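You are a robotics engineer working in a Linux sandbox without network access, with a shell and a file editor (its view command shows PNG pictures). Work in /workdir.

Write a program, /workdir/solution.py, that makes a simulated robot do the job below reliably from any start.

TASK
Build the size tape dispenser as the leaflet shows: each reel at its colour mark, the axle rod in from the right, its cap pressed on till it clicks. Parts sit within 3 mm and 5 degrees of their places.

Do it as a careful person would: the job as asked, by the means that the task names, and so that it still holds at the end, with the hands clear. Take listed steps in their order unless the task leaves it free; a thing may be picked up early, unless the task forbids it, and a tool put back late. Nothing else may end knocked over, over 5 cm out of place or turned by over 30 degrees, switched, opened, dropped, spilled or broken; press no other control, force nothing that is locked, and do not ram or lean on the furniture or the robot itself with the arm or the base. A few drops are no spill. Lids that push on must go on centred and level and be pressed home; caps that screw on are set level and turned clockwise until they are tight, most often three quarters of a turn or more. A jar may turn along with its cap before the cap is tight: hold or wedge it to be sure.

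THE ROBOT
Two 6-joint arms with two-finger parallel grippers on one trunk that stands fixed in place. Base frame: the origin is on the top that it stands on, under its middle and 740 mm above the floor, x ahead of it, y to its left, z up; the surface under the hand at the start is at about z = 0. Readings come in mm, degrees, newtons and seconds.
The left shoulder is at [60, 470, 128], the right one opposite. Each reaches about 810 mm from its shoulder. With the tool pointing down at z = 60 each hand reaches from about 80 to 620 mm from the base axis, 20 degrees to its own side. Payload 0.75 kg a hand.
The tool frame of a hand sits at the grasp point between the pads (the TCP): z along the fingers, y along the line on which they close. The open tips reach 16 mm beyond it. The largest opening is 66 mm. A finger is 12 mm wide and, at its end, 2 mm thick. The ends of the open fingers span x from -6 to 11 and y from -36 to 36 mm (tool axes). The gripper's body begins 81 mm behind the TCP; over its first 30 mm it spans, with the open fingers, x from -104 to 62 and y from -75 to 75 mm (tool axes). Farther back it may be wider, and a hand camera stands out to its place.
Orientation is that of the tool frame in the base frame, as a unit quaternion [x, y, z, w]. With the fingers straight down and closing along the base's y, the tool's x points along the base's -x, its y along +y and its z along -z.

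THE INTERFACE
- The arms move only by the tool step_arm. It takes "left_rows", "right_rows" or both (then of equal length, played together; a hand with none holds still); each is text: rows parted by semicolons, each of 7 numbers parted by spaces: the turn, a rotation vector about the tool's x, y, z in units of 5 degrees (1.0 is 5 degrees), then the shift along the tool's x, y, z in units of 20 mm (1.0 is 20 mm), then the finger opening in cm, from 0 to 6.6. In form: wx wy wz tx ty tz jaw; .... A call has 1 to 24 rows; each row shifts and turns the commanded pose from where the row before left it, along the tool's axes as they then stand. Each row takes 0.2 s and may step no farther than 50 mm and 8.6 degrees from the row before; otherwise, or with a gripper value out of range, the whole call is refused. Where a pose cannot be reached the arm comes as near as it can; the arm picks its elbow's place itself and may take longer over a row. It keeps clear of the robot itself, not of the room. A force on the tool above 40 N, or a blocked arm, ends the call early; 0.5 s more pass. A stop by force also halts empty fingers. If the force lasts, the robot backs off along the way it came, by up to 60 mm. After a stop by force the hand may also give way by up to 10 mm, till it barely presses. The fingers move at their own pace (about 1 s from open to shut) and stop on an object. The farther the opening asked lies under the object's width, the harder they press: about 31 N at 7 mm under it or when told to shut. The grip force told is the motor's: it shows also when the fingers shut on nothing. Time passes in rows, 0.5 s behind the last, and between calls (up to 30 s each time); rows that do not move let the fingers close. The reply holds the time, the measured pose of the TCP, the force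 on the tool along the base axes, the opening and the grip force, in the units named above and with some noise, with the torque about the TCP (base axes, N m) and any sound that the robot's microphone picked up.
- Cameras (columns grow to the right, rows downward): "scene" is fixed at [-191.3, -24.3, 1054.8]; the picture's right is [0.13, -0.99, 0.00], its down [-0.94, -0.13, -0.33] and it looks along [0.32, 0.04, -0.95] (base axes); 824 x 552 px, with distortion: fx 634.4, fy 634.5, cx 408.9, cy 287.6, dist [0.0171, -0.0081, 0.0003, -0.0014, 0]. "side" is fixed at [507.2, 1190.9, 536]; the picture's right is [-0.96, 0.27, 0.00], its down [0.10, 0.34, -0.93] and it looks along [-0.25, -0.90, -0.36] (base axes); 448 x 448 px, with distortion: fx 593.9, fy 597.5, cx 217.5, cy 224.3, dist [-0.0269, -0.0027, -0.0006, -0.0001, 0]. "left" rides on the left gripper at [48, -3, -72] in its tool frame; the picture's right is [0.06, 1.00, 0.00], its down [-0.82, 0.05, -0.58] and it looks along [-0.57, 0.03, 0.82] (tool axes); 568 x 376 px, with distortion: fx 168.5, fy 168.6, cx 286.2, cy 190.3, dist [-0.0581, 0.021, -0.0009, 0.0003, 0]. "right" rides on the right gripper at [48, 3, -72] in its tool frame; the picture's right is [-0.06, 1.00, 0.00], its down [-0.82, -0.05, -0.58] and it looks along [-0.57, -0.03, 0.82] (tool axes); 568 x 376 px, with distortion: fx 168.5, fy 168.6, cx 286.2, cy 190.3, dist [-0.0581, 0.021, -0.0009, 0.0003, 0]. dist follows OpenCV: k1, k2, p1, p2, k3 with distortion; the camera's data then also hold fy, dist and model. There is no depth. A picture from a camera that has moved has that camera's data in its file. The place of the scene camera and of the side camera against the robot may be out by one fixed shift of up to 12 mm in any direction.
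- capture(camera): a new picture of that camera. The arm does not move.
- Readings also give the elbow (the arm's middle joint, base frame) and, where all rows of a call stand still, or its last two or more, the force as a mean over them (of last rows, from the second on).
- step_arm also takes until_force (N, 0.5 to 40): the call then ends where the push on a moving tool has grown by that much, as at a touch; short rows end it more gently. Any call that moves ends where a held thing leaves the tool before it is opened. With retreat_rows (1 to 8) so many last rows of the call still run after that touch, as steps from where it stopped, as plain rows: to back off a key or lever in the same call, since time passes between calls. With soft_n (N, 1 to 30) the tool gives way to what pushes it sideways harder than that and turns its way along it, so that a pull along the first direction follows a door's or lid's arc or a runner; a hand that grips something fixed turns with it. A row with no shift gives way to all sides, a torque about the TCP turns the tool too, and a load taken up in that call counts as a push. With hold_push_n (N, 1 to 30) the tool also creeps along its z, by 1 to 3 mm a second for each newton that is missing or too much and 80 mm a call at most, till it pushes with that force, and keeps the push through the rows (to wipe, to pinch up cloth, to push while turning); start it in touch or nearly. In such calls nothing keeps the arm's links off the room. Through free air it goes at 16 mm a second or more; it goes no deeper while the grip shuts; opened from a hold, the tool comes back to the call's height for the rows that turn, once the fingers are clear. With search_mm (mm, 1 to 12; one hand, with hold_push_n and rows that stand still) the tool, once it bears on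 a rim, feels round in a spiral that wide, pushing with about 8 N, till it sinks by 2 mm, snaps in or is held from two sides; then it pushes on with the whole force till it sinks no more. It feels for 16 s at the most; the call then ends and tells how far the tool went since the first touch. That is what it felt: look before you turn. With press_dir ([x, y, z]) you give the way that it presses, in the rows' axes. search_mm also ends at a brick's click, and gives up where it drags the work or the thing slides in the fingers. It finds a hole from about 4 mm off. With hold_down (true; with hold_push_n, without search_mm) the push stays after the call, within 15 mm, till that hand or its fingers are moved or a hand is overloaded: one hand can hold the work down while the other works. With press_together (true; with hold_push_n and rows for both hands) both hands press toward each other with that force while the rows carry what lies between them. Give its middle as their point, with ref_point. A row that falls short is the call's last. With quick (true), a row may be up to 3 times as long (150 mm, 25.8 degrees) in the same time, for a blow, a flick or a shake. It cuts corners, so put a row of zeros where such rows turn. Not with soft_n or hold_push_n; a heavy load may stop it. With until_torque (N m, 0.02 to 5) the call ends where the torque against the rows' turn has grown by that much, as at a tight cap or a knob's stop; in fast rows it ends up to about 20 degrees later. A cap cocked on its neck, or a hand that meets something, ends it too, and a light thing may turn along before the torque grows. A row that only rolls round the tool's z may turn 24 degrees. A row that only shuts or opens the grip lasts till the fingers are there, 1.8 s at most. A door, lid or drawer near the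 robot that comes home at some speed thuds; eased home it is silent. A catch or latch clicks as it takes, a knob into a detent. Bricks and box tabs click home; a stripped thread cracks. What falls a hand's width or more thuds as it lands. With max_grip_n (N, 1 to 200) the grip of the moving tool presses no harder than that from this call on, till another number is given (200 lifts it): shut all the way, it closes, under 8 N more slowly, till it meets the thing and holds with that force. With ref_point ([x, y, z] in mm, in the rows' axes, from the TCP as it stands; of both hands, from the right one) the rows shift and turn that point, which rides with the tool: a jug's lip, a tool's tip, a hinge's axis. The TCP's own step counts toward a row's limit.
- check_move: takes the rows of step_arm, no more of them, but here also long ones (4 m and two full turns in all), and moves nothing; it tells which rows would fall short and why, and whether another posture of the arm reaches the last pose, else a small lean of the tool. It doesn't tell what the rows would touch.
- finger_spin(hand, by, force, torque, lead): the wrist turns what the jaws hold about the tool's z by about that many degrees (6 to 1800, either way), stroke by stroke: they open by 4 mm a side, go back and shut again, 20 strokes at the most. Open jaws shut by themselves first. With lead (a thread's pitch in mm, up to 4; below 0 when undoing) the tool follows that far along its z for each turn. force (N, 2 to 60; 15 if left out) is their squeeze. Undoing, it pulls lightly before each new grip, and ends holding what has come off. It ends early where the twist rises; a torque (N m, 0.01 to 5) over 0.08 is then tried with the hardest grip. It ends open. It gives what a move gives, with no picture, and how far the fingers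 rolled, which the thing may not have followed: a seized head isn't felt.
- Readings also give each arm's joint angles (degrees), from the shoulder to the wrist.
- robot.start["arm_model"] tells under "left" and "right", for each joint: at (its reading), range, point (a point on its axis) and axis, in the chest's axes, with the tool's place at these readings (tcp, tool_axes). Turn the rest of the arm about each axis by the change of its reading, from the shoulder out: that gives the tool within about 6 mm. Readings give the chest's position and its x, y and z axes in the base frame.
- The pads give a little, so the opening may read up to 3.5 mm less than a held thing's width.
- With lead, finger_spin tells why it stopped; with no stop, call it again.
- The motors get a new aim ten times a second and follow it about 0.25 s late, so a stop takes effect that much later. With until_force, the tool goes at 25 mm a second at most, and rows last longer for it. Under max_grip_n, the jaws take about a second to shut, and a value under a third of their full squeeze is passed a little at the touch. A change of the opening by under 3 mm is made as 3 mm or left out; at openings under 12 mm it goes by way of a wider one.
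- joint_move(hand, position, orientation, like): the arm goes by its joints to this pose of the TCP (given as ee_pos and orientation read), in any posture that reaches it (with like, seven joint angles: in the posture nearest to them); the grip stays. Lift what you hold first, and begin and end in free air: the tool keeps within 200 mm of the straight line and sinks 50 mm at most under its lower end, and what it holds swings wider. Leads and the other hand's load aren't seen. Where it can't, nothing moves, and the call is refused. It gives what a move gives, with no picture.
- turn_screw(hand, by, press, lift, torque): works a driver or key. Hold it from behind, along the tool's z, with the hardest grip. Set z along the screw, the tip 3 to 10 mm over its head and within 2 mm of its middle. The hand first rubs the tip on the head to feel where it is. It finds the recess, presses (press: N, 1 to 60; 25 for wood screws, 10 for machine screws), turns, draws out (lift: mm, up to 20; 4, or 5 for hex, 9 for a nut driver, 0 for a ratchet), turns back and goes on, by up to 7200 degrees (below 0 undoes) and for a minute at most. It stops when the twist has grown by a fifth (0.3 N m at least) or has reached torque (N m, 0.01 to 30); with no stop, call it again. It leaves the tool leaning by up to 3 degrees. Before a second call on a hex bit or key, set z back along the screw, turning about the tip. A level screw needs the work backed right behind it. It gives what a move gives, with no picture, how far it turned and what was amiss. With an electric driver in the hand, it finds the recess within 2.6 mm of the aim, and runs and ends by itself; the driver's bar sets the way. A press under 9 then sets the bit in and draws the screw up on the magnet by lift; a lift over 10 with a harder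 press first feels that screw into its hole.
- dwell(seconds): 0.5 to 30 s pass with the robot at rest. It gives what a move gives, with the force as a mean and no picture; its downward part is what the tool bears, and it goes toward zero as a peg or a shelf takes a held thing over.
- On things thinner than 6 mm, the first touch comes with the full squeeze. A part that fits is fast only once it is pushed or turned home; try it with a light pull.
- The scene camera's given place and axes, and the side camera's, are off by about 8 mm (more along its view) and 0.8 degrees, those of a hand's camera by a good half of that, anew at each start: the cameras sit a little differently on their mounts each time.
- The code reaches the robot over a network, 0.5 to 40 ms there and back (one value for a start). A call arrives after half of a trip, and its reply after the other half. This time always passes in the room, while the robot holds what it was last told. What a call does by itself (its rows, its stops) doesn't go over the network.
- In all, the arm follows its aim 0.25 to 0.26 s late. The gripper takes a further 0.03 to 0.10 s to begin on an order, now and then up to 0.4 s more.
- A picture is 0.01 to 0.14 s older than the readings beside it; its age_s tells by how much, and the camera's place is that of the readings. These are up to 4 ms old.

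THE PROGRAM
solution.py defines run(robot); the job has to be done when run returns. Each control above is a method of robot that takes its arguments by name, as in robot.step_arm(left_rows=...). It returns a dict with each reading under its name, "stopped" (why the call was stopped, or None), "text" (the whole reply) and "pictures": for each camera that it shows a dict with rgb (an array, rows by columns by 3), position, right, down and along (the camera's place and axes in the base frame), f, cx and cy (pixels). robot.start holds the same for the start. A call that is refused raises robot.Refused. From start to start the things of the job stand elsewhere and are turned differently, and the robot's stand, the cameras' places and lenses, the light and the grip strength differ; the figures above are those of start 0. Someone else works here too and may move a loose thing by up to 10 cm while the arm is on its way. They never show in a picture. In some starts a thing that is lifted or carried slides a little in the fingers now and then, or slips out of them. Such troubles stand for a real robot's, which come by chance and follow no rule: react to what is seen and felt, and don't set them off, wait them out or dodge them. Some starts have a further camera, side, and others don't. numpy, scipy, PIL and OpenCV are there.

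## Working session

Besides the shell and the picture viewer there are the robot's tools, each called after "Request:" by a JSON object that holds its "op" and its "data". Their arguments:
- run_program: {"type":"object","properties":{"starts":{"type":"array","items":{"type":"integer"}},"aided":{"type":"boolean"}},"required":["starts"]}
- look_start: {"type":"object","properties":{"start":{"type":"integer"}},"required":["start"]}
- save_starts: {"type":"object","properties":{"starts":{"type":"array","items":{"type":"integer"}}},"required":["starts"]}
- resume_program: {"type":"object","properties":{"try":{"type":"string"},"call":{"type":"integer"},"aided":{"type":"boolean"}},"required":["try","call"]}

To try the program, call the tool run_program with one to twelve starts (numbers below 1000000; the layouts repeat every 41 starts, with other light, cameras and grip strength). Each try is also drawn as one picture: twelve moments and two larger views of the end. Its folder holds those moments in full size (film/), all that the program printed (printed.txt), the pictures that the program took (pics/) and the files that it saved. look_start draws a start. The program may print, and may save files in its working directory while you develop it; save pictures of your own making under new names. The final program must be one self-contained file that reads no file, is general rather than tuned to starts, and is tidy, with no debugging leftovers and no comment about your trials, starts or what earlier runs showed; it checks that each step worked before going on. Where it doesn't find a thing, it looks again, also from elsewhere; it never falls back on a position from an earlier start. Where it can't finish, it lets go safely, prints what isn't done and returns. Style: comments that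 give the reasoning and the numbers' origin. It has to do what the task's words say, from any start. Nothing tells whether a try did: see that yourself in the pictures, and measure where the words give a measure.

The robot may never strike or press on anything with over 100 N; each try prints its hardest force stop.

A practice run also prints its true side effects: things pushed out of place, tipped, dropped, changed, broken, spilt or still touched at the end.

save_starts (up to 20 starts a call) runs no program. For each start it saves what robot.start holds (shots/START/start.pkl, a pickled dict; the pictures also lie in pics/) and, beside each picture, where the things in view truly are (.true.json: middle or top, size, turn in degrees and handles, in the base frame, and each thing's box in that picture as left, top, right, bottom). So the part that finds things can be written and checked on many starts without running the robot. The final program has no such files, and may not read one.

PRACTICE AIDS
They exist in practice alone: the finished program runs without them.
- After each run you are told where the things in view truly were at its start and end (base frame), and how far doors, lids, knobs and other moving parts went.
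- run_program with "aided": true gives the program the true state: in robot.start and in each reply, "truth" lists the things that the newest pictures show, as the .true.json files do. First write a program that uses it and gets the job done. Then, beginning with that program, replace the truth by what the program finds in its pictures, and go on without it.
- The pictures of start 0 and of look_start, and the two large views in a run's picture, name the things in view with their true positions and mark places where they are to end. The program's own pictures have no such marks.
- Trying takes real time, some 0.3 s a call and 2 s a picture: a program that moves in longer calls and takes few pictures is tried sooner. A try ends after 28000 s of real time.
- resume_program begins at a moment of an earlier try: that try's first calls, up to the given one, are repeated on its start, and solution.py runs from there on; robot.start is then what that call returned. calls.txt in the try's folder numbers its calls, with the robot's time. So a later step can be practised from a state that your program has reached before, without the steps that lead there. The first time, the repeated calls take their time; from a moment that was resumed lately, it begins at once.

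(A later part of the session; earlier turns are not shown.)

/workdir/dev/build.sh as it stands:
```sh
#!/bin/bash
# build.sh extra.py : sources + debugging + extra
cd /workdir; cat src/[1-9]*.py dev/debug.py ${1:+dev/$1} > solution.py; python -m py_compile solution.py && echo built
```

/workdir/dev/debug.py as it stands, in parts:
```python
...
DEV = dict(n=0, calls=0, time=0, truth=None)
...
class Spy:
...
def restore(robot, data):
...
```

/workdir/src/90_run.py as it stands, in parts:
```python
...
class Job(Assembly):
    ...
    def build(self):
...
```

```bash
cd /workdir; cat > dev/run2.py <<'E'
class Done(Exception): pass
def run(robot):
    robot=Spy(robot)
    job=restore(robot,STATE) if 'STATE' in globals() else Job(robot)
    def stop(part): raise Done()
    job.__class__.seat_reel=lambda self,part: stop(part)
    try:
        job.build()
    except (Trouble, robot.Refused) as trouble:
        print('Giving up: %s.' % trouble)
    except Done: pass
    print(DEV['calls'], DEV['time'])
E
dev/build.sh run2.py
```

```text
built
```

Request:
{"op": "run_program", "data": {"starts": [54,49], "aided": true}}

```text
start 54: the program ran to its end; ended at 481 s after 290 calls; force stops 0; side effects: none; picture: runs/031_start54/film.png
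truly, at the start (base frame, mm): tape dispenser base middle [337.0, 0.0, 14.0], turned -90.0 degrees; plywood divider middle [327.0, 364.0, 43.0], turned -90.0 degrees; plywood divider middle [327.0, 322.0, 43.0], turned -90.0 degrees; plywood divider middle [327.0, 280.0, 43.0], turned -90.0 degrees; plywood divider middle [327.0, 238.0, 43.0], turned -90.0 degrees; plywood divider middle [327.0, 196.0, 43.0], turned -90.0 degrees; size tape reel middle [371.0, -286.0, 20.0], turned -90.0 degrees; size tape reel middle [67.0, -192.0, 12.0], turned 101.0 degrees; size tape reel middle [345.0, -205.0, 20.0], turned -42.0 degrees; size tape reel middle [147.0, -195.0, 12.0], turned -85.0 degrees; axle rod middle [360.0, -421.0, 26.0], turned -90.0 degrees; guide roller middle [359.0, -345.0, 26.0], turned -90.0 degrees; guide roller middle [360.0, -383.0, 26.0], turned -90.0 degrees; end cap middle [430.0, -264.0, 18.0], turned 43.0 degrees; tape dispenser leaflet middle [590.0, -10.0, 133.0], turned -91.0 degrees; divider holder middle [327.0, 280.0, 10.0], turned -90.0 degrees
truly, at the end (base frame, mm): tape dispenser base middle [337.0, 0.0, 14.0], turned -90.0 degrees; plywood divider middle [341.0, 84.0, 48.0], turned -90.0 degrees; plywood divider middle [341.0, 42.0, 48.0], turned -90.0 degrees; plywood divider middle [342.0, 0.0, 48.0], turned -90.0 degrees; plywood divider middle [341.0, -42.0, 48.0], turned -90.0 degrees; plywood divider middle [342.0, -84.0, 48.0], turned -90.0 degrees; size tape reel middle [371.0, -286.0, 20.0], turned -90.0 degrees; size tape reel middle [67.0, -192.0, 12.0], turned 101.0 degrees; size tape reel middle [345.0, -205.0, 20.0], turned -42.0 degrees; size tape reel middle [147.0, -195.0, 12.0], turned -85.0 degrees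; axle rod middle [360.0, -421.0, 26.0], turned -90.0 degrees; guide roller middle [359.0, -345.0, 26.0], turned -90.0 degrees; guide roller middle [360.0, -383.0, 26.0], turned -90.0 degrees; end cap middle [430.0, -264.0, 18.0], turned 43.0 degrees; teal t-shirt middle [380.0, 584.0, 32.0], its own corners (two of the hem, then the upper outer ends) [[301.0, 580.0, 1.0], [373.0, 588.0, 1.0], [429.0, 486.0, 1.0], [325.0, 661.0, 1.0]], the middle of its top edge [464.0, 562.0, 5.0], 20% lying open; tape dispenser leaflet middle [590.0, -10.0, 133.0], turned -91.0 degrees
[271] TROUBLE the base is not where it was
290 480.9

start 49: the program ran to its end; ended at 372 s after 243 calls; force stops 0; side effects: none; picture: runs/031_start49/film.png
truly, at the start (base frame, mm): tape dispenser base middle [287.0, 50.0, 14.0], turned -90.0 degrees; plywood divider middle [277.0, 414.0, 43.0], turned -90.0 degrees; plywood divider middle [277.0, 372.0, 43.0], turned -90.0 degrees; plywood divider middle [277.0, 330.0, 43.0], turned -90.0 degrees; plywood divider middle [277.0, 288.0, 43.0], turned -90.0 degrees; plywood divider middle [277.0, 246.0, 43.0], turned -90.0 degrees; size tape reel middle [309.0, -230.0, 20.0], turned -90.0 degrees; size tape reel middle [217.0, -123.0, 20.0], turned 15.0 degrees; size tape reel middle [339.0, -113.0, 20.0], turned -89.0 degrees; size tape reel middle [225.0, -230.0, 20.0], turned 30.0 degrees; axle rod middle [297.0, -365.0, 26.0], turned -90.0 degrees; guide roller middle [297.0, -289.0, 26.0], turned -90.0 degrees; guide roller middle [297.0, -327.0, 26.0], turned -90.0 degrees; end cap middle [463.0, -168.0, 10.0], turned 150.0 degrees; tape dispenser leaflet middle [542.0, 80.0, 133.0], turned -86.0 degrees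; reel board middle [297.0, -250.0, 13.0], turned -90.0 degrees
truly, at the end (base frame, mm): tape dispenser base middle [287.0, 51.0, 14.0], turned -90.0 degrees; plywood divider middle [291.0, 135.0, 48.0], turned -90.0 degrees; plywood divider middle [290.0, 93.0, 48.0], turned -90.0 degrees; plywood divider middle [291.0, 51.0, 48.0], turned -90.0 degrees; plywood divider middle [291.0, 9.0, 48.0], turned -90.0 degrees; plywood divider middle [291.0, -33.0, 48.0], turned -90.0 degrees; size tape reel middle [309.0, -230.0, 20.0], turned -90.0 degrees; size tape reel middle [217.0, -123.0, 20.0], turned 15.0 degrees; size tape reel middle [339.0, -113.0, 20.0], turned -89.0 degrees; size tape reel middle [225.0, -230.0, 20.0], turned 30.0 degrees; axle rod middle [297.0, -365.0, 26.0], turned -90.0 degrees; guide roller middle [297.0, -289.0, 26.0], turned -90.0 degrees; guide roller middle [297.0, -327.0, 26.0], turned -90.0 degrees; end cap middle [463.0, -168.0, 10.0], turned 150.0 degrees; hemmed pair of shorts middle [281.0, -526.0, 32.0], its own corners (two of the hem, then the upper outer ends) [[267.0, -507.0, 1.0], [269.0, -589.0, 1.0], [333.0, -585.0, 3.0], [334.0, -465.0, 2.0]], the middle of its top edge [344.0, -523.0, 2.0], 16% lying open; tape dispenser leaflet middle [542.0, 80.0, 133.0], turned -86.0 degrees
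243 372.3
```

```bash
cd /workdir; for s in 54 49; do echo == $s; grep -E "TROUBLE|aside|check|stuck|wider|down|reply|fit div" runs/031_start$s/log.txt | grep -v checkpoint | sed -E 's/ [0-9]+s\]/]/; s/ +/ /g; s/divider//' | cut -c1-100 | head -64; done
```

```text
== 54
[63] fit  0.87 [-0.09 -0.18 -0.44 -0.07 0.1 -0.09]
[75] fit  0.44 [-0. 0.05 0. -0.03 -0. -0.07]
[78] fit  0.87 [ 0.13 0.52 -0.06 0.01 -0.23 0. ]
[78] aside [-0.61 -0.07 -1.15 0.14 -0.23 0.09] [ 0.74 0.42 1.09 -0.13 0. -0.09]
[83] down [-1.53 -0.04 0.21 0.02 0.05 -0.12] [ 1.4 -2. 3.8]
[91] fit  0.82 [ 0.1 -0.26 0.25 0.38 0.17 0.01]
[103] fit  0.30 [ 0. -0.1 -0. 0.11 -0. 0.16]
[107] fit  0.28 [-0. -0.1 0. 0.19 -0. 0.12]
[110] fit  0.27 [-0.48 0.02 2.09 0. -0.06 0. ]
[119] down [-0.06 -0.01 0.38 0.16 0.16 0.06] [0.8 2.2 6.9]
[126] fit  0.53 [ 0.19 -0.06 0.06 -0.02 0.11 0.07]
[126] check  True [ 0.19 -0.06 0.06 -0.02 0.11 0.07]
[131] fit  0.87 [-0.17 -0.13 0.01 -0.22 0.04 -0.13]
[144] fit  0.38 [-0. 0.08 0. -0.06 0. -0.1 ]
[148] fit  0.38 [-0. 0.08 0. -0.07 -0. -0.1 ]
[151] fit  0.82 [ 0.78 0.22 0.06 -0.01 -0.08 0. ]
[151] aside [-0.28 -0.43 -0.71 0.05 -0.12 -0.08] [ 0.95 0.57 0.73 -0.06 0.04 0.08]
[156] down [-0.91 0.56 -0.97 0.04 -0.13 -0.14] [ 2. -3.3 3.5]
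[164] fit  0.63 [-0.42 -0.46 -0.04 -0.26 -0.24 -0.21]
[164] check  True [-0.42 -0.46 -0.04 -0.26 -0.24 -0.21]
[168] fit  0.87 [-0.22 -0.25 0.34 -0.3 0.05 -0.14]
[180] fit  0.34 [ 0. 0.03 0. -0.01 -0. 0. ]
[183] fit  0.75 [ 0.86 0.15 -1.66 -0.01 -0.6 0. ]
[183] aside [ 0.3 -0.14 -2.78 -0.02 -0.64 -0.21] [0.52 0.28 1.13 0.01 0.03 0.22]
[189] down [-0.11 -0.08 -2.26 -0.15 -0.1 -0.26] [ 2.9 -5.7 5.4]
[197] fit  0.62 [ 0.37 -0.03 0. -0.1 0.22 -0.1 ]
[197] check  True [ 0.37 -0.03 0. -0.1 0.22 -0.1 ]
[201] fit  0.87 [-0.15 -0.02 0.08 -0.24 0.17 -0.04]
[213] fit  0.35 [ 0. -0.06 -0. 0.06 0. 0.13]
[216] fit  0.79 [ 0.61 0.35 -2.23 -0.02 0.1 -0. ]
[216] aside [ 0.15 0.36 -3.04 -0.07 0.24 -0.11] [ 0.72 0.05 0.76 0.05 -0.14 0.11]
[232] down [-0.97 0.04 0.81 -0.43 0.21 -0.24] [ 3.2 -3.9 2.7]
[239] fit  0.77 [ 0.1 0.33 -0.63 0.4 -0.94 -0.24]
[239] check  True [ 0.1 0.33 -0.63 0.4 -0.94 -0.24]
[243] fit  0.92 [-0.05 0.02 0.14 -0.3 0.3 -0.11]
[255] fit  0.43 [ 0. -0.01 -0. 0.03 0. 0.08]
[258] fit  0.93 [ 0.01 0.24 -2.78 -0.01 0.36 0. ]
[258] aside [-0.2 0.36 -3.11 0.06 0.52 -0.15] [ 0.64 -0.22 0.43 -0.07 -0.16 0.15]
[264] down [-1.16 0.41 0.7 0.32 0.31 0.02] [ 0. -1.3 2.7]
[271] TROUBLE the base is not where it was
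[278] fit  0.72 [0.37 0.09 0.25 0.15 0.19 0.25]
[278] check  True [0.37 0.09 0.25 0.15 0.19 0.25]
[281] fit  0.65 [ 1.69 0.25 -0.62 0.24 0.17 0.11]
[281] check  True [ 1.69 0.25 -0.62 0.24 0.17 0.11]
[284] fit  0.71 [0.28 0.02 0.26 0.02 0.14 0.03]
[284] check  True [0.28 0.02 0.26 0.02 0.14 0.03]
[287] fit  0.71 [-0.7 -0.09 -0.11 -0.07 0.15 -0.01]
[287] check  True [-0.7 -0.09 -0.11 -0.07 0.15 -0.01]
[290] fit  0.88 [ 0.08 -0.14 0.01 0.05 0.18 0.06]
[290] check  True [ 0.08 -0.14 0.01 0.05 0.18 0.06]
== 49
[63] fit  0.87 [-0.03 -0.07 -0.2 -0.13 -0.03 -0.08]
[75] fit  0.45 [ 0. 0.06 0. -0.05 0. -0.12]
[78] fit  0.52 [ 0. -0.01 0. 0.02 0. -0.04]
[81] fit  0.71 [-0.53 0.2 0.9 0.01 -0.38 0.02]
[81] aside [ 0.68 -0.51 1.5 -0.04 -0.06 0.12] [-0.62 0.79 -0.57 0.05 -0.32 -0.09]
[89] down [-0. 0.89 1.84 0.16 0.13 0.14] [1.1 2.4 0. ]
[96] fit  0.62 [ 0.26 -0.15 0.1 -0.32 0.02 -0.27]
[96] check  True [ 0.26 -0.15 0.1 -0.32 0.02 -0.27]
[100] fit  0.85 [-0.14 -0.1 0.1 -0.23 -0.02 -0.14]
[113] fit  0.53 [ 0. 0. 0. 0.02 -0. 0.03]
[118] fit  0.51 [ 0. 0.03 0. -0. 0. -0.01]
[121] fit  0.68 [-0.93 0.36 -1.23 -0.02 -0.63 -0. ]
[121] aside [-0.43 0.27 -0.88 -0.18 -0.42 0.05] [-0.2 0.31 -0.24 0.17 -0.2 -0.05]
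[130] down [-1.47 0.71 -0.96 0.06 -0.04 -0.05] [ 1.6 -4.2 4.4]
[137] fit  0.73 [ 0.29 -0.16 0.15 0.09 0.23 0. ]
[137] check  True [ 0.29 -0.16 0.15 0.09 0.23 0. ]
[141] fit  0.85 [-0.09 -0.07 0.19 -0.28 0.08 -0.1 ]
[154] fit  0.54 [ 0. -0.02 0. 0.04 -0. -0.04]
[157] fit  0.75 [ 0.67 0.38 -1.08 -0.02 -1.22 -0. ]
[157] aside [ 0.61 0.17 -1.08 -0.2 -0.95 0.12] [ 0.41 0.47 -0.03 0.19 -0.27 -0.13]
[169] down [ 0.06 0.58 0.47 0.11 -0.16 0.48] [ 2.5 -2.8 2.8]
[176] fit  0.59 [ 0.32 -0.08 0.34 -0.12 0.1 -0.1 ]
[176] check  True [ 0.32 -0.08 0.34 -0.12 0.1 -0.1 ]
[180] fit  0.91 [-0.18 -0.17 0.17 -0.28 0.17 -0.06]
[192] fit  0.28 [-0. -0.17 0. 0.16 -0. 0.11]
[195] fit  0.78 [-0.06 0.22 -2.92 -0.01 -0.48 -0. ]
[195] aside [ 0.11 0.35 -2.79 -0.13 -0.29 -0.06] [ 0.13 0.02 -0.23 0.12 -0.19 0.06]
[202] down [-1.21 0.46 0.55 0.23 0.27 0.22] [-2.2 1.9 2.8]
[209] fit  0.64 [-0.24 -0.06 0.13 -0.05 -0.08 -0.05]
[209] check  True [-0.24 -0.06 0.13 -0.05 -0.08 -0.05]
[213] fit  0.98 [-0.06 -0.01 0.43 -0.17 0.38 -0.08]
[225] fit  0.36 [-0. -0.14 0. 0.13 0. 0.12]
[228] fit  0.39 [-0. -0.13 0. 0.12 -0. 0.11]
[231] fit  0.84 [ 2.06 0.36 -2.1 -0.01 -0.57 -0.01]
[231] aside [ 1.63 -0.1 -2.32 -0.17 -0.32 0.06] [ 0.66 0.66 -0.03 0.16 -0.25 -0.06]
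[236] down [-0.47 0.12 -1.6 0.44 0.05 0.35] [ 1.8 -2.3 3.5]
[243] fit  0.75 [ 0.26 0.09 -0.04 0.25 -0.01 0.13]
[243] check  True [ 0.26 0.09 -0.04 0.25 -0.01 0.13]
```

```bash
cd /workdir; ls; ls src dev; wc -l src/*; cat dev/build.sh; cat dev/run1.py
```

```text
__pycache__
dev
pics
runs
shots
solution.py
src
start0
v
dev:
arm1.py
build.sh
cal0.py
camposes.pkl
common.py
core.py
debug.py
exp1.py
exp10.py
exp2.py
exp3.py
exp4.py
exp5.py
exp6.py
exp7.py
exp8.py
exp9.py
fin.py
final.py
fing.pkl
fing1.py
fing2.py
fing3.py
fing4.py
hist.py
layouts.py
lib0.py
mont.py
moves.py
off.py
old_shapes.py
old_vision.py
resume.sh
run1.py
run2.py
segs0.pkl
spots.py
spots2.py
spots3.py
stats.py
t.py
t2.py
t3.py
tune.py
tv.py

src:
10_geometry.py
20_vision.py
30_shapes.py
40_hand.py
50_arm.py
60_setup.py
70_bench.py
80_job.py
90_run.py
   131 src/10_geometry.py
   458 src/20_vision.py
   144 src/30_shapes.py
   100 src/40_hand.py
   217 src/50_arm.py
    71 src/60_setup.py
   436 src/70_bench.py
   529 src/80_job.py
   132 src/90_run.py
  2218 total
#!/bin/bash
# build.sh extra.py : sources + debugging + extra
cd /workdir; cat src/[1-9]*.py dev/debug.py ${1:+dev/$1} > solution.py; python -m py_compile solution.py && echo built
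_Job=Job
def run(robot):
    robot=Spy(robot)
    job=restore(robot,STATE) if 'STATE' in globals() else Job(robot)
    try:
        job.build()
    except (Trouble, robot.Refused) as trouble:
        print('Giving up: %s.' % trouble)
    job.finish()
    undone = [part.name for part in job.parts if part.width and not part.seated]
    print('Not seen in place: %s.' % ', '.join(undone) if undone else 'The dispenser is built.', DEV['calls'], DEV['time'])
    r=robot.capture(camera='scene'); r=robot.dwell(seconds=0.5)
    if r.get('truth'): pickle.dump(r['truth'],open('end.pkl','wb'))
```

```bash
cd /workdir; cat src/70_*.py
```

```text
# ---------------------------------------------------------------------------
# The bench: where the parts are, how to see them and how to move among them
# ---------------------------------------------------------------------------

class Part:
    """A thing on the bench. It lies loose, or rides on another part or in a hand."""

    def __init__(self, name, shape, T=np.eye(4), on=None, width=0.0):
        self.name, self.shape, self.on, self.local, self.width = name, shape, on, T, width
        self.lost, self.tumbled, self.missed_at = False, False, []
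        self.place, self.seated = None, False       # its pose in the base's axes, and whether it is seen there

    @property
    def T(self):
        return self.local if self.on is None else self.on.T @ self.local

    @property
    def flat(self):
        """Whether its y is upright: a reel or the cap on end, a divider on its face."""
        return abs(self.T[2, 1]) > 0.7

    def put(self, T, on=None):
        self.on, self.local, self.lost = on, T if on is None else inv(on.T) @ T, False

    def lose(self, tumbled=True):
        """Its place is no longer known, nor, if it may have tumbled, which way up it lies."""
        self.put(self.T)
        self.lost, self.tumbled = True, self.tumbled or tumbled


# How far a pose may be off before a look (mm and degrees, along and about its own axes).
ON_TABLE = (3, 3, 1.5, 0.5, 0.5, 2)
LOOSE = (4, 4, 4, 7, 0, 7)
IN_HAND = (0.4, 3, 3, 5, 0, 1)
IN_BAY = (0.5, 1, 0.5, 0.5, 0, 0.5)
IN_NOTCHES = (0.4, 3, 0.4, 0.2, 0, 0.2)
PLAY = {DIVIDER: (0.7, 0.3, 0.3, 1.5, 0.2, 0.3), ROD: IN_NOTCHES, ROLLER: IN_NOTCHES}
# The mast's foot and pole, and an arm's pedestal.
MAST = Shape().round(48, (0, 700), 'black', spacing=None)
PEDESTAL = Shape().round(112, (0, 25), 'black', spacing=None).round(75, (0, 170), 'black', spacing=None)
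OVERHEAD = 102          # clears the dividers in the base (85 mm), with room for the arm's sag
# The middles of the patches in which the hands' cameras search the table.
PATCHES = [(x, y) for x in (130, 340, 550) for y in (-330, -110, 110, 330)]


def best_of(options):
    """Of (cost, ...) entries the cheapest."""
    return min(options, key=lambda option: option[0])


class Bench:
    def __init__(self, robot):
        self.robot = robot
        self.left, self.right = self.arms = [Arm(robot, 'left'), Arm(robot, 'right')]
        # Nothing has been seen yet; these places only say on which side the search begins.
        self.base = Part('base', BASE, shift(300, 0))
        self.holder, self.board = Part('holder', HOLDER, shift(300, 290)), Part('board', BOARD, shift(320, -300))
        self.reels = {c: Part(c + ' reel', REELS[c], self.board.T @ LYING, width=55) for c in COLOURS}
        self.cap = Part('cap', CAP, self.board.T @ LYING, width=22)
        self.dividers = [Part('divider', DIVIDER, shift(0, y, 45), self.holder, 6) for y in SLOTS]
        self.rod = Part('rod', ROD, shift(-43, RESTS[0], 26) @ turn('z', -90), self.board, 8)
        self.rollers = [Part('roller', ROLLER, shift(0, y, 26) @ turn('z', -90), self.board, 8) for y in RESTS[:0:-1]]
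        self.parts = [self.base, self.holder, self.board, *self.dividers, *self.reels.values(),
                      self.rod, self.cap, *self.rollers]
        for part in self.parts:
            part.lost = part.on is None
        self.leaflet = Part('leaflet', LEAFLET)
        self.fixtures = [self.leaflet, Part('mast', MAST, LYING)]
        self.fixtures += [Part('pedestal', PEDESTAL, shift(*arm.shoulder[:2]) @ LYING) for arm in self.arms]
        self.scene_error, self.colours = np.eye(4), None

    def load(self, arm):
        return next((part for part in self.parts if part.on is arm), None)

    def other(self, arm):
        return self.arms[arm is self.left]

    def obstacles(self, but=()):
        return [part for part in self.parts + self.fixtures if not part.lost and part not in but]

    def resting(self, part, T):
        """T moved up or down till the part rests on the table or, if only with its edge, on the board."""
        points = apply(T, part.shape.points)
        on_board = BOARD.distance(apply(inv(self.board.T), points * [1, 1, 0] + [0, 0, 4]), 10) < 1
        return shift(z=(8 * on_board - points[:, 2]).max()) @ T

    # ----- finding -----

    def scene(self):
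        pic = Picture(self.robot.capture(camera='scene')['pictures']['scene'])
        pic.move(self.scene_error)
        return pic

    def outlines(self, part, x, y):
        """What to look for about (x, y): shape, pose, the height of most of it and its turns."""
        T = level_pose(x, y, yaw_of(part.T))
        if part is self.board:
            return [(BOARD, T, 8, range(-24, 25, 3))]
        if part in (self.base, self.holder):
            riders, whole = [other for other in self.parts if other.on is part], Shape()
            whole.join(part.shape, np.zeros(3))
            for rider in riders:
                whole.join(rider.shape, rider.local[:3, 3])
            return [(whole, T, 45 if riders else 21, range(-44, 45, 4))]
        if part.shape in (ROD, ROLLER):
            lies = [(T, range(0, 360 if part is self.rod else 180, 3))]
        elif part.shape is DIVIDER:
            lies = [(T @ LYING, range(0, 360, 6))]
        else:
            lies = [(T @ LYING, (0,)), (T, range(0, 180, 15))]
            if part is self.cap:    # its two ends differ
                lies += [(T @ inv(LYING), (0,)), (T, range(180, 360, 15))]
            lies = [(P, yaws) for P, yaws in lies if part.tumbled or abs(P[2, 1] - part.T[2, 1]) < 0.7]
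        lies = [(self.resting(part, P), yaws) for P, yaws in lies]
        return [(part.shape, P, 1.5 * P[2, 3], yaws) for P, yaws in lies]

    def behind_leaflet(self, eye, point):
        T = inv(self.leaflet.T)
        return LEAFLET.cast(apply(T, eye), unit(point - eye)[None] @ T[:3, :3].T)[0][0] < norm(point - eye)

    def spot(self, pic, part, about, radius, cell):
        """Looks for a part: its colours suggest places, and its edges decide among them. Not to be
        taken for it: the leaflet's drawings, its twin, and what lies beyond the table's back edge."""
        twins = [other.T[:2, 3] for other in self.obstacles([part]) if other.shape is part.shape]
        hints = [] if part.lost else [(0.2, part.T)]
        for shape, T, level, yaws in self.outlines(part, *about):
            hints += [(score, self.resting(part, P) if part.width else P)
                      for score, P in spot(pic, shape, T, level, radius, yaws, cell, 5)
                      if P[0, 3] < 660 and not self.behind_leaflet(pic.T[:3, 3], P[:3, 3])
                      and all(norm(P[:2, 3] - twin) > 12 for twin in twins)]
        found = []
        for score, P in hints:
            missing, bodies = self.trial(pic, part, P, True)
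            P = bodies[part].T
            # A place that a closer look has ruled out before counts less.
            merit = score + 1 - missing - 0.1 * sum(norm(P[:2, 3] - old) < 20 for old in part.missed_at)
            found.append((-merit, P if part.width else flattened(P)))
            note('  hint', part.name, round(score, 2), round(1 - missing, 2), P[:3, 3].round(), round(yaw_of(P)), abs(P[2, 1]) > 0.7)
        merit, P = best_of(found + [(-0.85, None)])
        note('spot', part.name, -merit, None if P is None else (P[:3, 3].round(), round(yaw_of(P)), abs(P[2, 1]) > 0.7))
        if P is not None:
            part.put(P)
        return P is not None

    def seek(self, part, scene):
        """Looks for a lost part in the scene picture, then with the hands' cameras:
        where it was last, and from there on patch by patch."""
        last, cell = part.T[:2, 3], 2.5 if part.width else 3.5
        if self.spot(scene, part, last, 260, cell) or self.spot(scene, part, (320, 0), 540, cell):
            return part.put(self.resting(part, part.T) if part.width else part.T)
        for x, y in sorted([last] + PATCHES, key=lambda patch: norm(patch - last)):
            arm, point = self.arms[int(y < 0)], np.array([x, y, 10.0])
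            views = [arm.view_of(point, turn('z', yaw) @ turn('y', pitch) @ DOWN, 270)
                     for pitch in (0, -25) for yaw in (0, 45, -45, 90, -90)]
            cost, T = best_of([(self.effort(arm, [T], OPEN, load=self.load(arm)), T) for T in views
                               if not self.behind_leaflet((T @ arm.mount)[:3, 3], point)] + [(np.inf, None)])
            if cost < np.inf:
                self.use(arm)
                self.travel(arm, T)
                if self.spot(arm.picture(), part, (x, y), 170, cell):
                    return

    def survey(self):
        """Parks the arms and finds what is lost. The first time, the arms are calibrated at the base."""
        if self.colours is None:
            for arm in self.arms:
                arm.jaw = OPEN
                arm.line(arm.raised(arm.T, 150))
                arm.swing(arm.rest, 150)
            self.base.lost, scene = True, self.scene()
            self.leaflet.put(find_leaflet(scene))
            self.seek(self.base, scene)
            if self.base.lost:
                raise Trouble('the base is nowhere to be seen')
            base, self.colours = calibrate(self.arms, self.base.T)
            note('marks', self.colours)
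            if self.colours != list(COLOURS):
                self.base.shape = make_base(self.colours)
            # The hands now know the base's place better than the scene camera, whose own is corrected by it.
            if self.spot(self.scene(), self.base, base[:2, 3], 30, 3):
                self.scene_error = shift(*(base - self.base.T)[:2, 3])
                self.leaflet.put(self.scene_error @ self.leaflet.T)
            self.base.put(base)
        for arm in self.arms:
            self.park(arm)
        scene = self.scene()
        for part in self.parts:
            if part.lost:
                self.seek(part, scene)

    # ----- measuring -----

    def measure(self, pic, doubts, far=False):
        """Fits the parts named in doubts, with what sits in them; the others only hide things.
        With far, the first of them may lie too far off for the fit and is searched for first."""
        bodies = {}
        for part in self.parts:
            rides = part.on in doubts
            if part in doubts or rides or not part.lost and norm(part.T[:2, 3] - pic.T[:2, 3]) < 260:
                sigma = doubts.get(part, PLAY.get(part.shape, IN_BAY) if rides else (0,) * 6)
                shape = THREADED_ROD if part is self.rod and part.on is self.base else part.shape
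                bodies[part] = Body(shape, part.T, sigma, bodies.get(part.on), part in doubts or rides)
        if far:
            main = bodies[next(iter(doubts))]
            search(pic, [main] + [body for body in bodies.values() if body is not main])
        fit([pic], list(bodies.values()), (7, 5, 3, 2, 1.5))
        trace('+'.join(part.name for part in doubts), pic, list(bodies.values()))
        return bodies

    def accept(self, pic, part, body, doubt):
        """Takes a part's fitted pose if the picture bears it out. After a poor fit it is sought more
        widely, in the ways that nothing holds it: it may have slid in the fingers, or sit askew."""
        if body.match < 0.55 and max(doubt) >= 1:
            other = self.measure(pic, {part: [2.5 * d if d >= 1 else d for d in doubt]}, far=True)[part]
            if other.match > max(0.6, body.match + 0.15) and other.seen > 0.6 * body.seen:
                note('wider', part.name, pose_step(inv(body.T) @ other.T))
                body = other
        note('fit', part.name, round(body.match, 2), pose_step(inv(part.T) @ body.T))
        if body.match > 0.4:
            part.put(body.T, part.on)
        return body.match > 0.4

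    def trial(self, pic, part, T, far, also=()):
        """Fits a part and what sits in it from the pose T on, and also other parts if named.
        Gives the share of its edges in view that are not found, and the fit."""
        doubt = np.multiply(LOOSE, 1.5) if part.width else np.multiply(ON_TABLE, 2.5 if far else 1)
        kept, part.local, also = part.local, T, dict(also)
        bodies = self.measure(pic, {part: doubt, **also}, far)
        part.local = kept
        own = [body for other, body in bodies.items() if part in (other, other.on) and other not in also]
        return 1 - sum(b.match * b.seen for b in own) / (sum(b.seen for b in own) + 10), bodies

    def see(self, arm, carrier, part=None, doubt=None):
        """A close look at the base, the holder or the board. Tells whether the part, which sits
        in it or is held over it, could be measured as well."""
        pic, T, also = arm.picture(), flattened(carrier.T), [(part, doubt)] if part else []
        # A true fit finds about three edges in four. One that is a whole bay off still finds
        # up to three in five, so a fit as poor as that has to beat those to either side.
        missing, bodies = self.trial(pic, carrier, T, False, also)
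        if missing > 0.38:
            missing, bodies = best_of([(missing, bodies), self.trial(pic, carrier, T, True, also)])
        if missing > 0.52 or missing > 0.38 and any(
                self.trial(pic, carrier, T @ shift(y=y), True, also)[0] < missing for y in (-42, 42)):
            carrier.lost = True
            raise Trouble('the %s is not where it was' % carrier.name)
        carrier.put(bodies[carrier].T)
        return part is not None and self.accept(pic, part, bodies[part], doubt)

    def look_at(self, pic, part, doubt):
        return self.accept(pic, part, self.measure(pic, {part: doubt})[part], doubt)

    def sight(self, arm, part):
        """A close look at a loose part, which may have been moved by up to 100 mm."""
        pic, doubt = arm.picture(), LOOSE
        if self.spot(pic, part, part.T[:2, 3], 125, 2):
            bodies = self.measure(pic, {part: doubt, self.board: ON_TABLE})
            board = bodies[self.board]
            if board.match > 0.55 and board.match * board.seen > 60:
                self.board.put(flattened(board.T))
            if self.accept(pic, part, bodies[part], doubt):
                return
        part.lose(tumbled=bool(part.missed_at))
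        part.missed_at.append(part.T[:2, 3])
        raise Trouble('the %s is not where it was' % part.name)

    # ----- moving -----

    def gaps(self, arm, T, gap, ignore=(), load=None):
        """The room (mm) that a hand at T has to spare from the table and from each obstacle.
        The fingers' ends may come within 2.5 mm; the rest, whose place is less sure, within 7."""
        points = hand_points(gap)
        margins = np.where(points[:, 2] > -25, 2.5, 7.0)
        if load is not None:
            points = np.r_[points, apply(load.local, load.shape.points[::5])]
            margins = np.r_[margins, np.zeros(len(points) - len(margins))]
        points = apply(T, points)
        return np.array([(points[:, 2] - margins).min()] + [
            (part.shape.distance(apply(inv(part.T), points), 30) - margins).min()
            for part in self.obstacles(ignore) if part.on is not arm])

    def strain(self, arm, T):
        """0 for a pose that the arm takes easily, more near its limits, infinite beyond them."""
        room = min(arm.room(T), arm.room(shift(z=30) @ T) + 6)
        return np.inf if room < 0 else max(1 - room / 20, 0) ** 2

    def effort(self, arm, poses, gap, ignore=(), load=None):
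        """The cost of taking these poses one after another: strain, twist of the wrist and crowding."""
        cost = sum(self.strain(arm, T) for T in poses)
        if cost == np.inf:
            return cost
        q = np.array([arm.joints_for(T) for T in poses])
        gaps = np.concatenate([self.gaps(arm, T, gap, ignore, load) for T in poses])
        if np.abs(np.diff(q, axis=0)).max(initial=0) > 80 or gaps.min() < 0:
            return np.inf
        return cost + 0.15 * norm(q[0, [3, 5]] / 120) ** 2 + (np.maximum(1 - gaps / 16, 0) ** 2).sum()

    def travel(self, arm, T):
        """To T over the top of everything: up, across and down. A short way is taken straight."""
        step = pose_step(inv(arm.T) @ T)
        if norm(step[:3]) < 25 and norm(step[3:]) < 12:
            return arm.line(T)
        points, load = hand_points(arm.gap), self.load(arm)
        if load is not None:
            points = np.r_[points, apply(load.local, load.shape.points[::5])]
        height = OVERHEAD - min((points @ P[2, :3]).min() for P in (arm.T, T))
        if arm.T[2, 3] < height - 8:
            arm.line(arm.raised(arm.T, height))
        above = arm.raised(T, height)
        # The leaflet and the mast are too tall to pass over; the way may have to lead between them.
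        halfway, ways = pose(axes=between(arm.T, above, 0.5)[:3, :3]), []
        vias = [shift(x, y * arm.sign, height + 30) @ facing
                for facing in (halfway, DOWN) for x, y in ((290, 290), (220, 200), (330, 420))]
        for stops in [[]] + [[via] for via in vias if arm.room(via) > 0]:
            path = [arm.q]
            for stop in stops + [above]:
                path += arm.way(path[-1], stop, OVERHEAD, points)
            spare = [self.gaps(arm, arm.pose_at(q), arm.gap, load=load).min() for q in path]
            ways.append((-min(spare), path[1:]))
            if min(spare) > min(spare[0] - 2, spare[-1] - 2, 3):
                break
        if len(ways) > 1: note('detour', [round(-w[0]) for w in ways])  #dev
        arm.follow(best_of(ways)[1])
        if T[2, 3] < height:
            arm.line(T)

    def park(self, arm):
        if norm((arm.T - arm.rest)[:3, 3]) > 30:
            self.travel(arm, arm.rest)

    def use(self, arm):
        """Gets the other arm out of this one's way."""
        self.park(self.other(arm))

    def approach(self, arm, T):
        """Up to a pose where the hand should meet nothing; 17 N is more than the joints' friction shows."""
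        arm.line(between(arm.T, T, min(1, 6 / max(norm((T - arm.T)[:3, 3]), 1))))
        arm.line(T, 12, until_force=17)

    def lift(self, arm, height, pace=10):
        arm.line(arm.within_reach(shift(z=height) @ arm.T), pace)

    # ----- picking up and setting down -----

    def take(self, arm, part, T):
        """Brings the open fingers down to T, closes them and checks that they hold the part."""
        self.approach(arm, shift(z=3) @ T)
        arm.settle(T, 0.9)
        arm.grip(0)
        note('took', part.name, arm.gap)
        if not part.width - 5 < arm.gap < part.width + 3:
            arm.grip(max(arm.gap, part.width) + 14)
            raise Trouble('the %s was not between the fingers' % part.name)
        # The pads have centred the part and squared it. A round part's x is now counted
        # along the closing line, so that its z points toward the hand.
        local, k = inv(arm.T) @ part.T, 1
        if part.shape is not DIVIDER:
            across = np.cross(local[:3, 1], (0, 1, 0))
            local, k = spun(local, across * -np.sign(across[2] + 1e-9)), 0
        squaring = step_pose(np.r_[0, 0, 0, np.degrees(np.cross(local[:3, k], (0, np.sign(local[1, k]), 0)))])
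        part.on, part.local = arm, pose(local[:3, 3] * [1, 0, 1], (squaring @ local)[:3, :3])
        arm.least_gap, part.tumbled, part.missed_at = part.width / 2, False, []

    def choose(self, arm, part, grasps, at=None):
        """Of the grasps (cost, tool pose in the part's axes) the best, with its whole cost."""
        if at is None:
            # Where the arm reads high, the part and the table under it both seem to lie low.
            at = max(part.T, self.resting(part, part.T), key=lambda T: T[2, 3])
        best = np.inf, None
        for cost, G in grasps:
            if cost < best[0]:
                best = best_of([best, (cost + self.effort(arm, [at @ G], min(part.width + 22, OPEN), [part]), G)])
        return best

    def fetch(self, arm, part, grasps):
        """Looks at a loose part from above the best grasp, picks it up and measures how it is held."""
        self.use(arm)
        G = None
        for _ in range(5):
            if G is None or self.choose(arm, part, [(0, G)])[1] is None:
                G = self.choose(arm, part, grasps)[1]
            if G is None:
                raise Trouble('there is no room to grasp the %s' % part.name)
            arm.jaw, before = OPEN, part.T @ G
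            self.travel(arm, arm.within_reach(shift(z=50) @ before))
            self.sight(arm, part)
            # The look may have given the part's own axes another turn; the grasp stays as it was in the room.
            G = best_of((norm(pose_step(inv(before) @ part.T @ G) * [1, 1, 1, 50, 50, 50]), G) for _, G in grasps)[1]
            if norm((part.T @ G - before)[:3, 3]) < 15 and self.choose(arm, part, [(0, G)])[1] is not None:
                break
        else:
            raise Trouble('the %s does not stay in view' % part.name)
        arm.jaw = min(part.width + 22, OPEN)
        arm.line(arm.within_reach(shift(z=42) @ part.T @ G))
        self.take(arm, part, part.T @ G)
        self.lift(arm, 35)
        self.look_at(arm.picture(), part, IN_HAND)

    def lower(self, arm, part, P):
        """Lowers the held part till it rests at P, then takes the push off it."""
        T = P @ inv(part.local)
        self.approach(arm, shift(z=7) @ T)
        arm.settle(shift(z=4) @ T, 1.0, [part.local[:3, 3]])
        arm.line(shift(z=-2) @ T, 3, touching=True)
        note('lowered', pose_step(inv(P) @ part.T), arm.force)
        arm.line(arm.T, touching=True)

    def set_down(self, arm, part, near, then=lambda P: 0.0):
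        """Sets the held part on the bare table, with its axis level or on its far end, and opens
        the fingers. then(P) is the cost of what is to be done with it there."""
        postures = [np.eye(4)] + [turn('x', -90 * np.sign(part.local[2, 1]))] * (part.width > 20)
        facings = [turn('z', yaw) @ T for T in postures for yaw in range(0, 360, 30)]
        # The grid keeps between the mast and the leaflet and inside the arms' pedestals.
        grid = np.array([(x, y, 10.0) for x in range(110, 421, 25) for y in range(-450, 451, 25)])
        for other in self.obstacles([part]):
            grid = grid[other.shape.distance(apply(inv(other.T), grid), 60) > 48]
        places = []
        for x, y, _ in sorted(grid, key=lambda p: norm(p[:2] - near)):
            for P in (self.resting(part, shift(x, y) @ facing) for facing in facings):
                # The 4 mm keep a grasp that was possible on the table from being ruled out by the table.
                cost = self.effort(arm, [shift(z=4) @ P @ inv(part.local)], OPEN, load=part)
                cost += then(P) if cost < np.inf else 0
                if cost < np.inf:
                    places.append((cost + norm(np.subtract((x, y), near)) / 400, P))
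            if len(places) > 36:
                break
        if not places:
            raise Trouble('there is no free place for the %s' % part.name)
        P = best_of(places)[1]
        self.use(arm)
        self.travel(arm, arm.within_reach(shift(z=30) @ P @ inv(part.local)))
        self.look_at(arm.picture(), part, IN_HAND)
        self.lower(arm, part, P)
        arm.grip(part.width + 22)
        part.put(pose(np.r_[part.T[:2, 3], P[2, 3]], P[:3, :3]))
```

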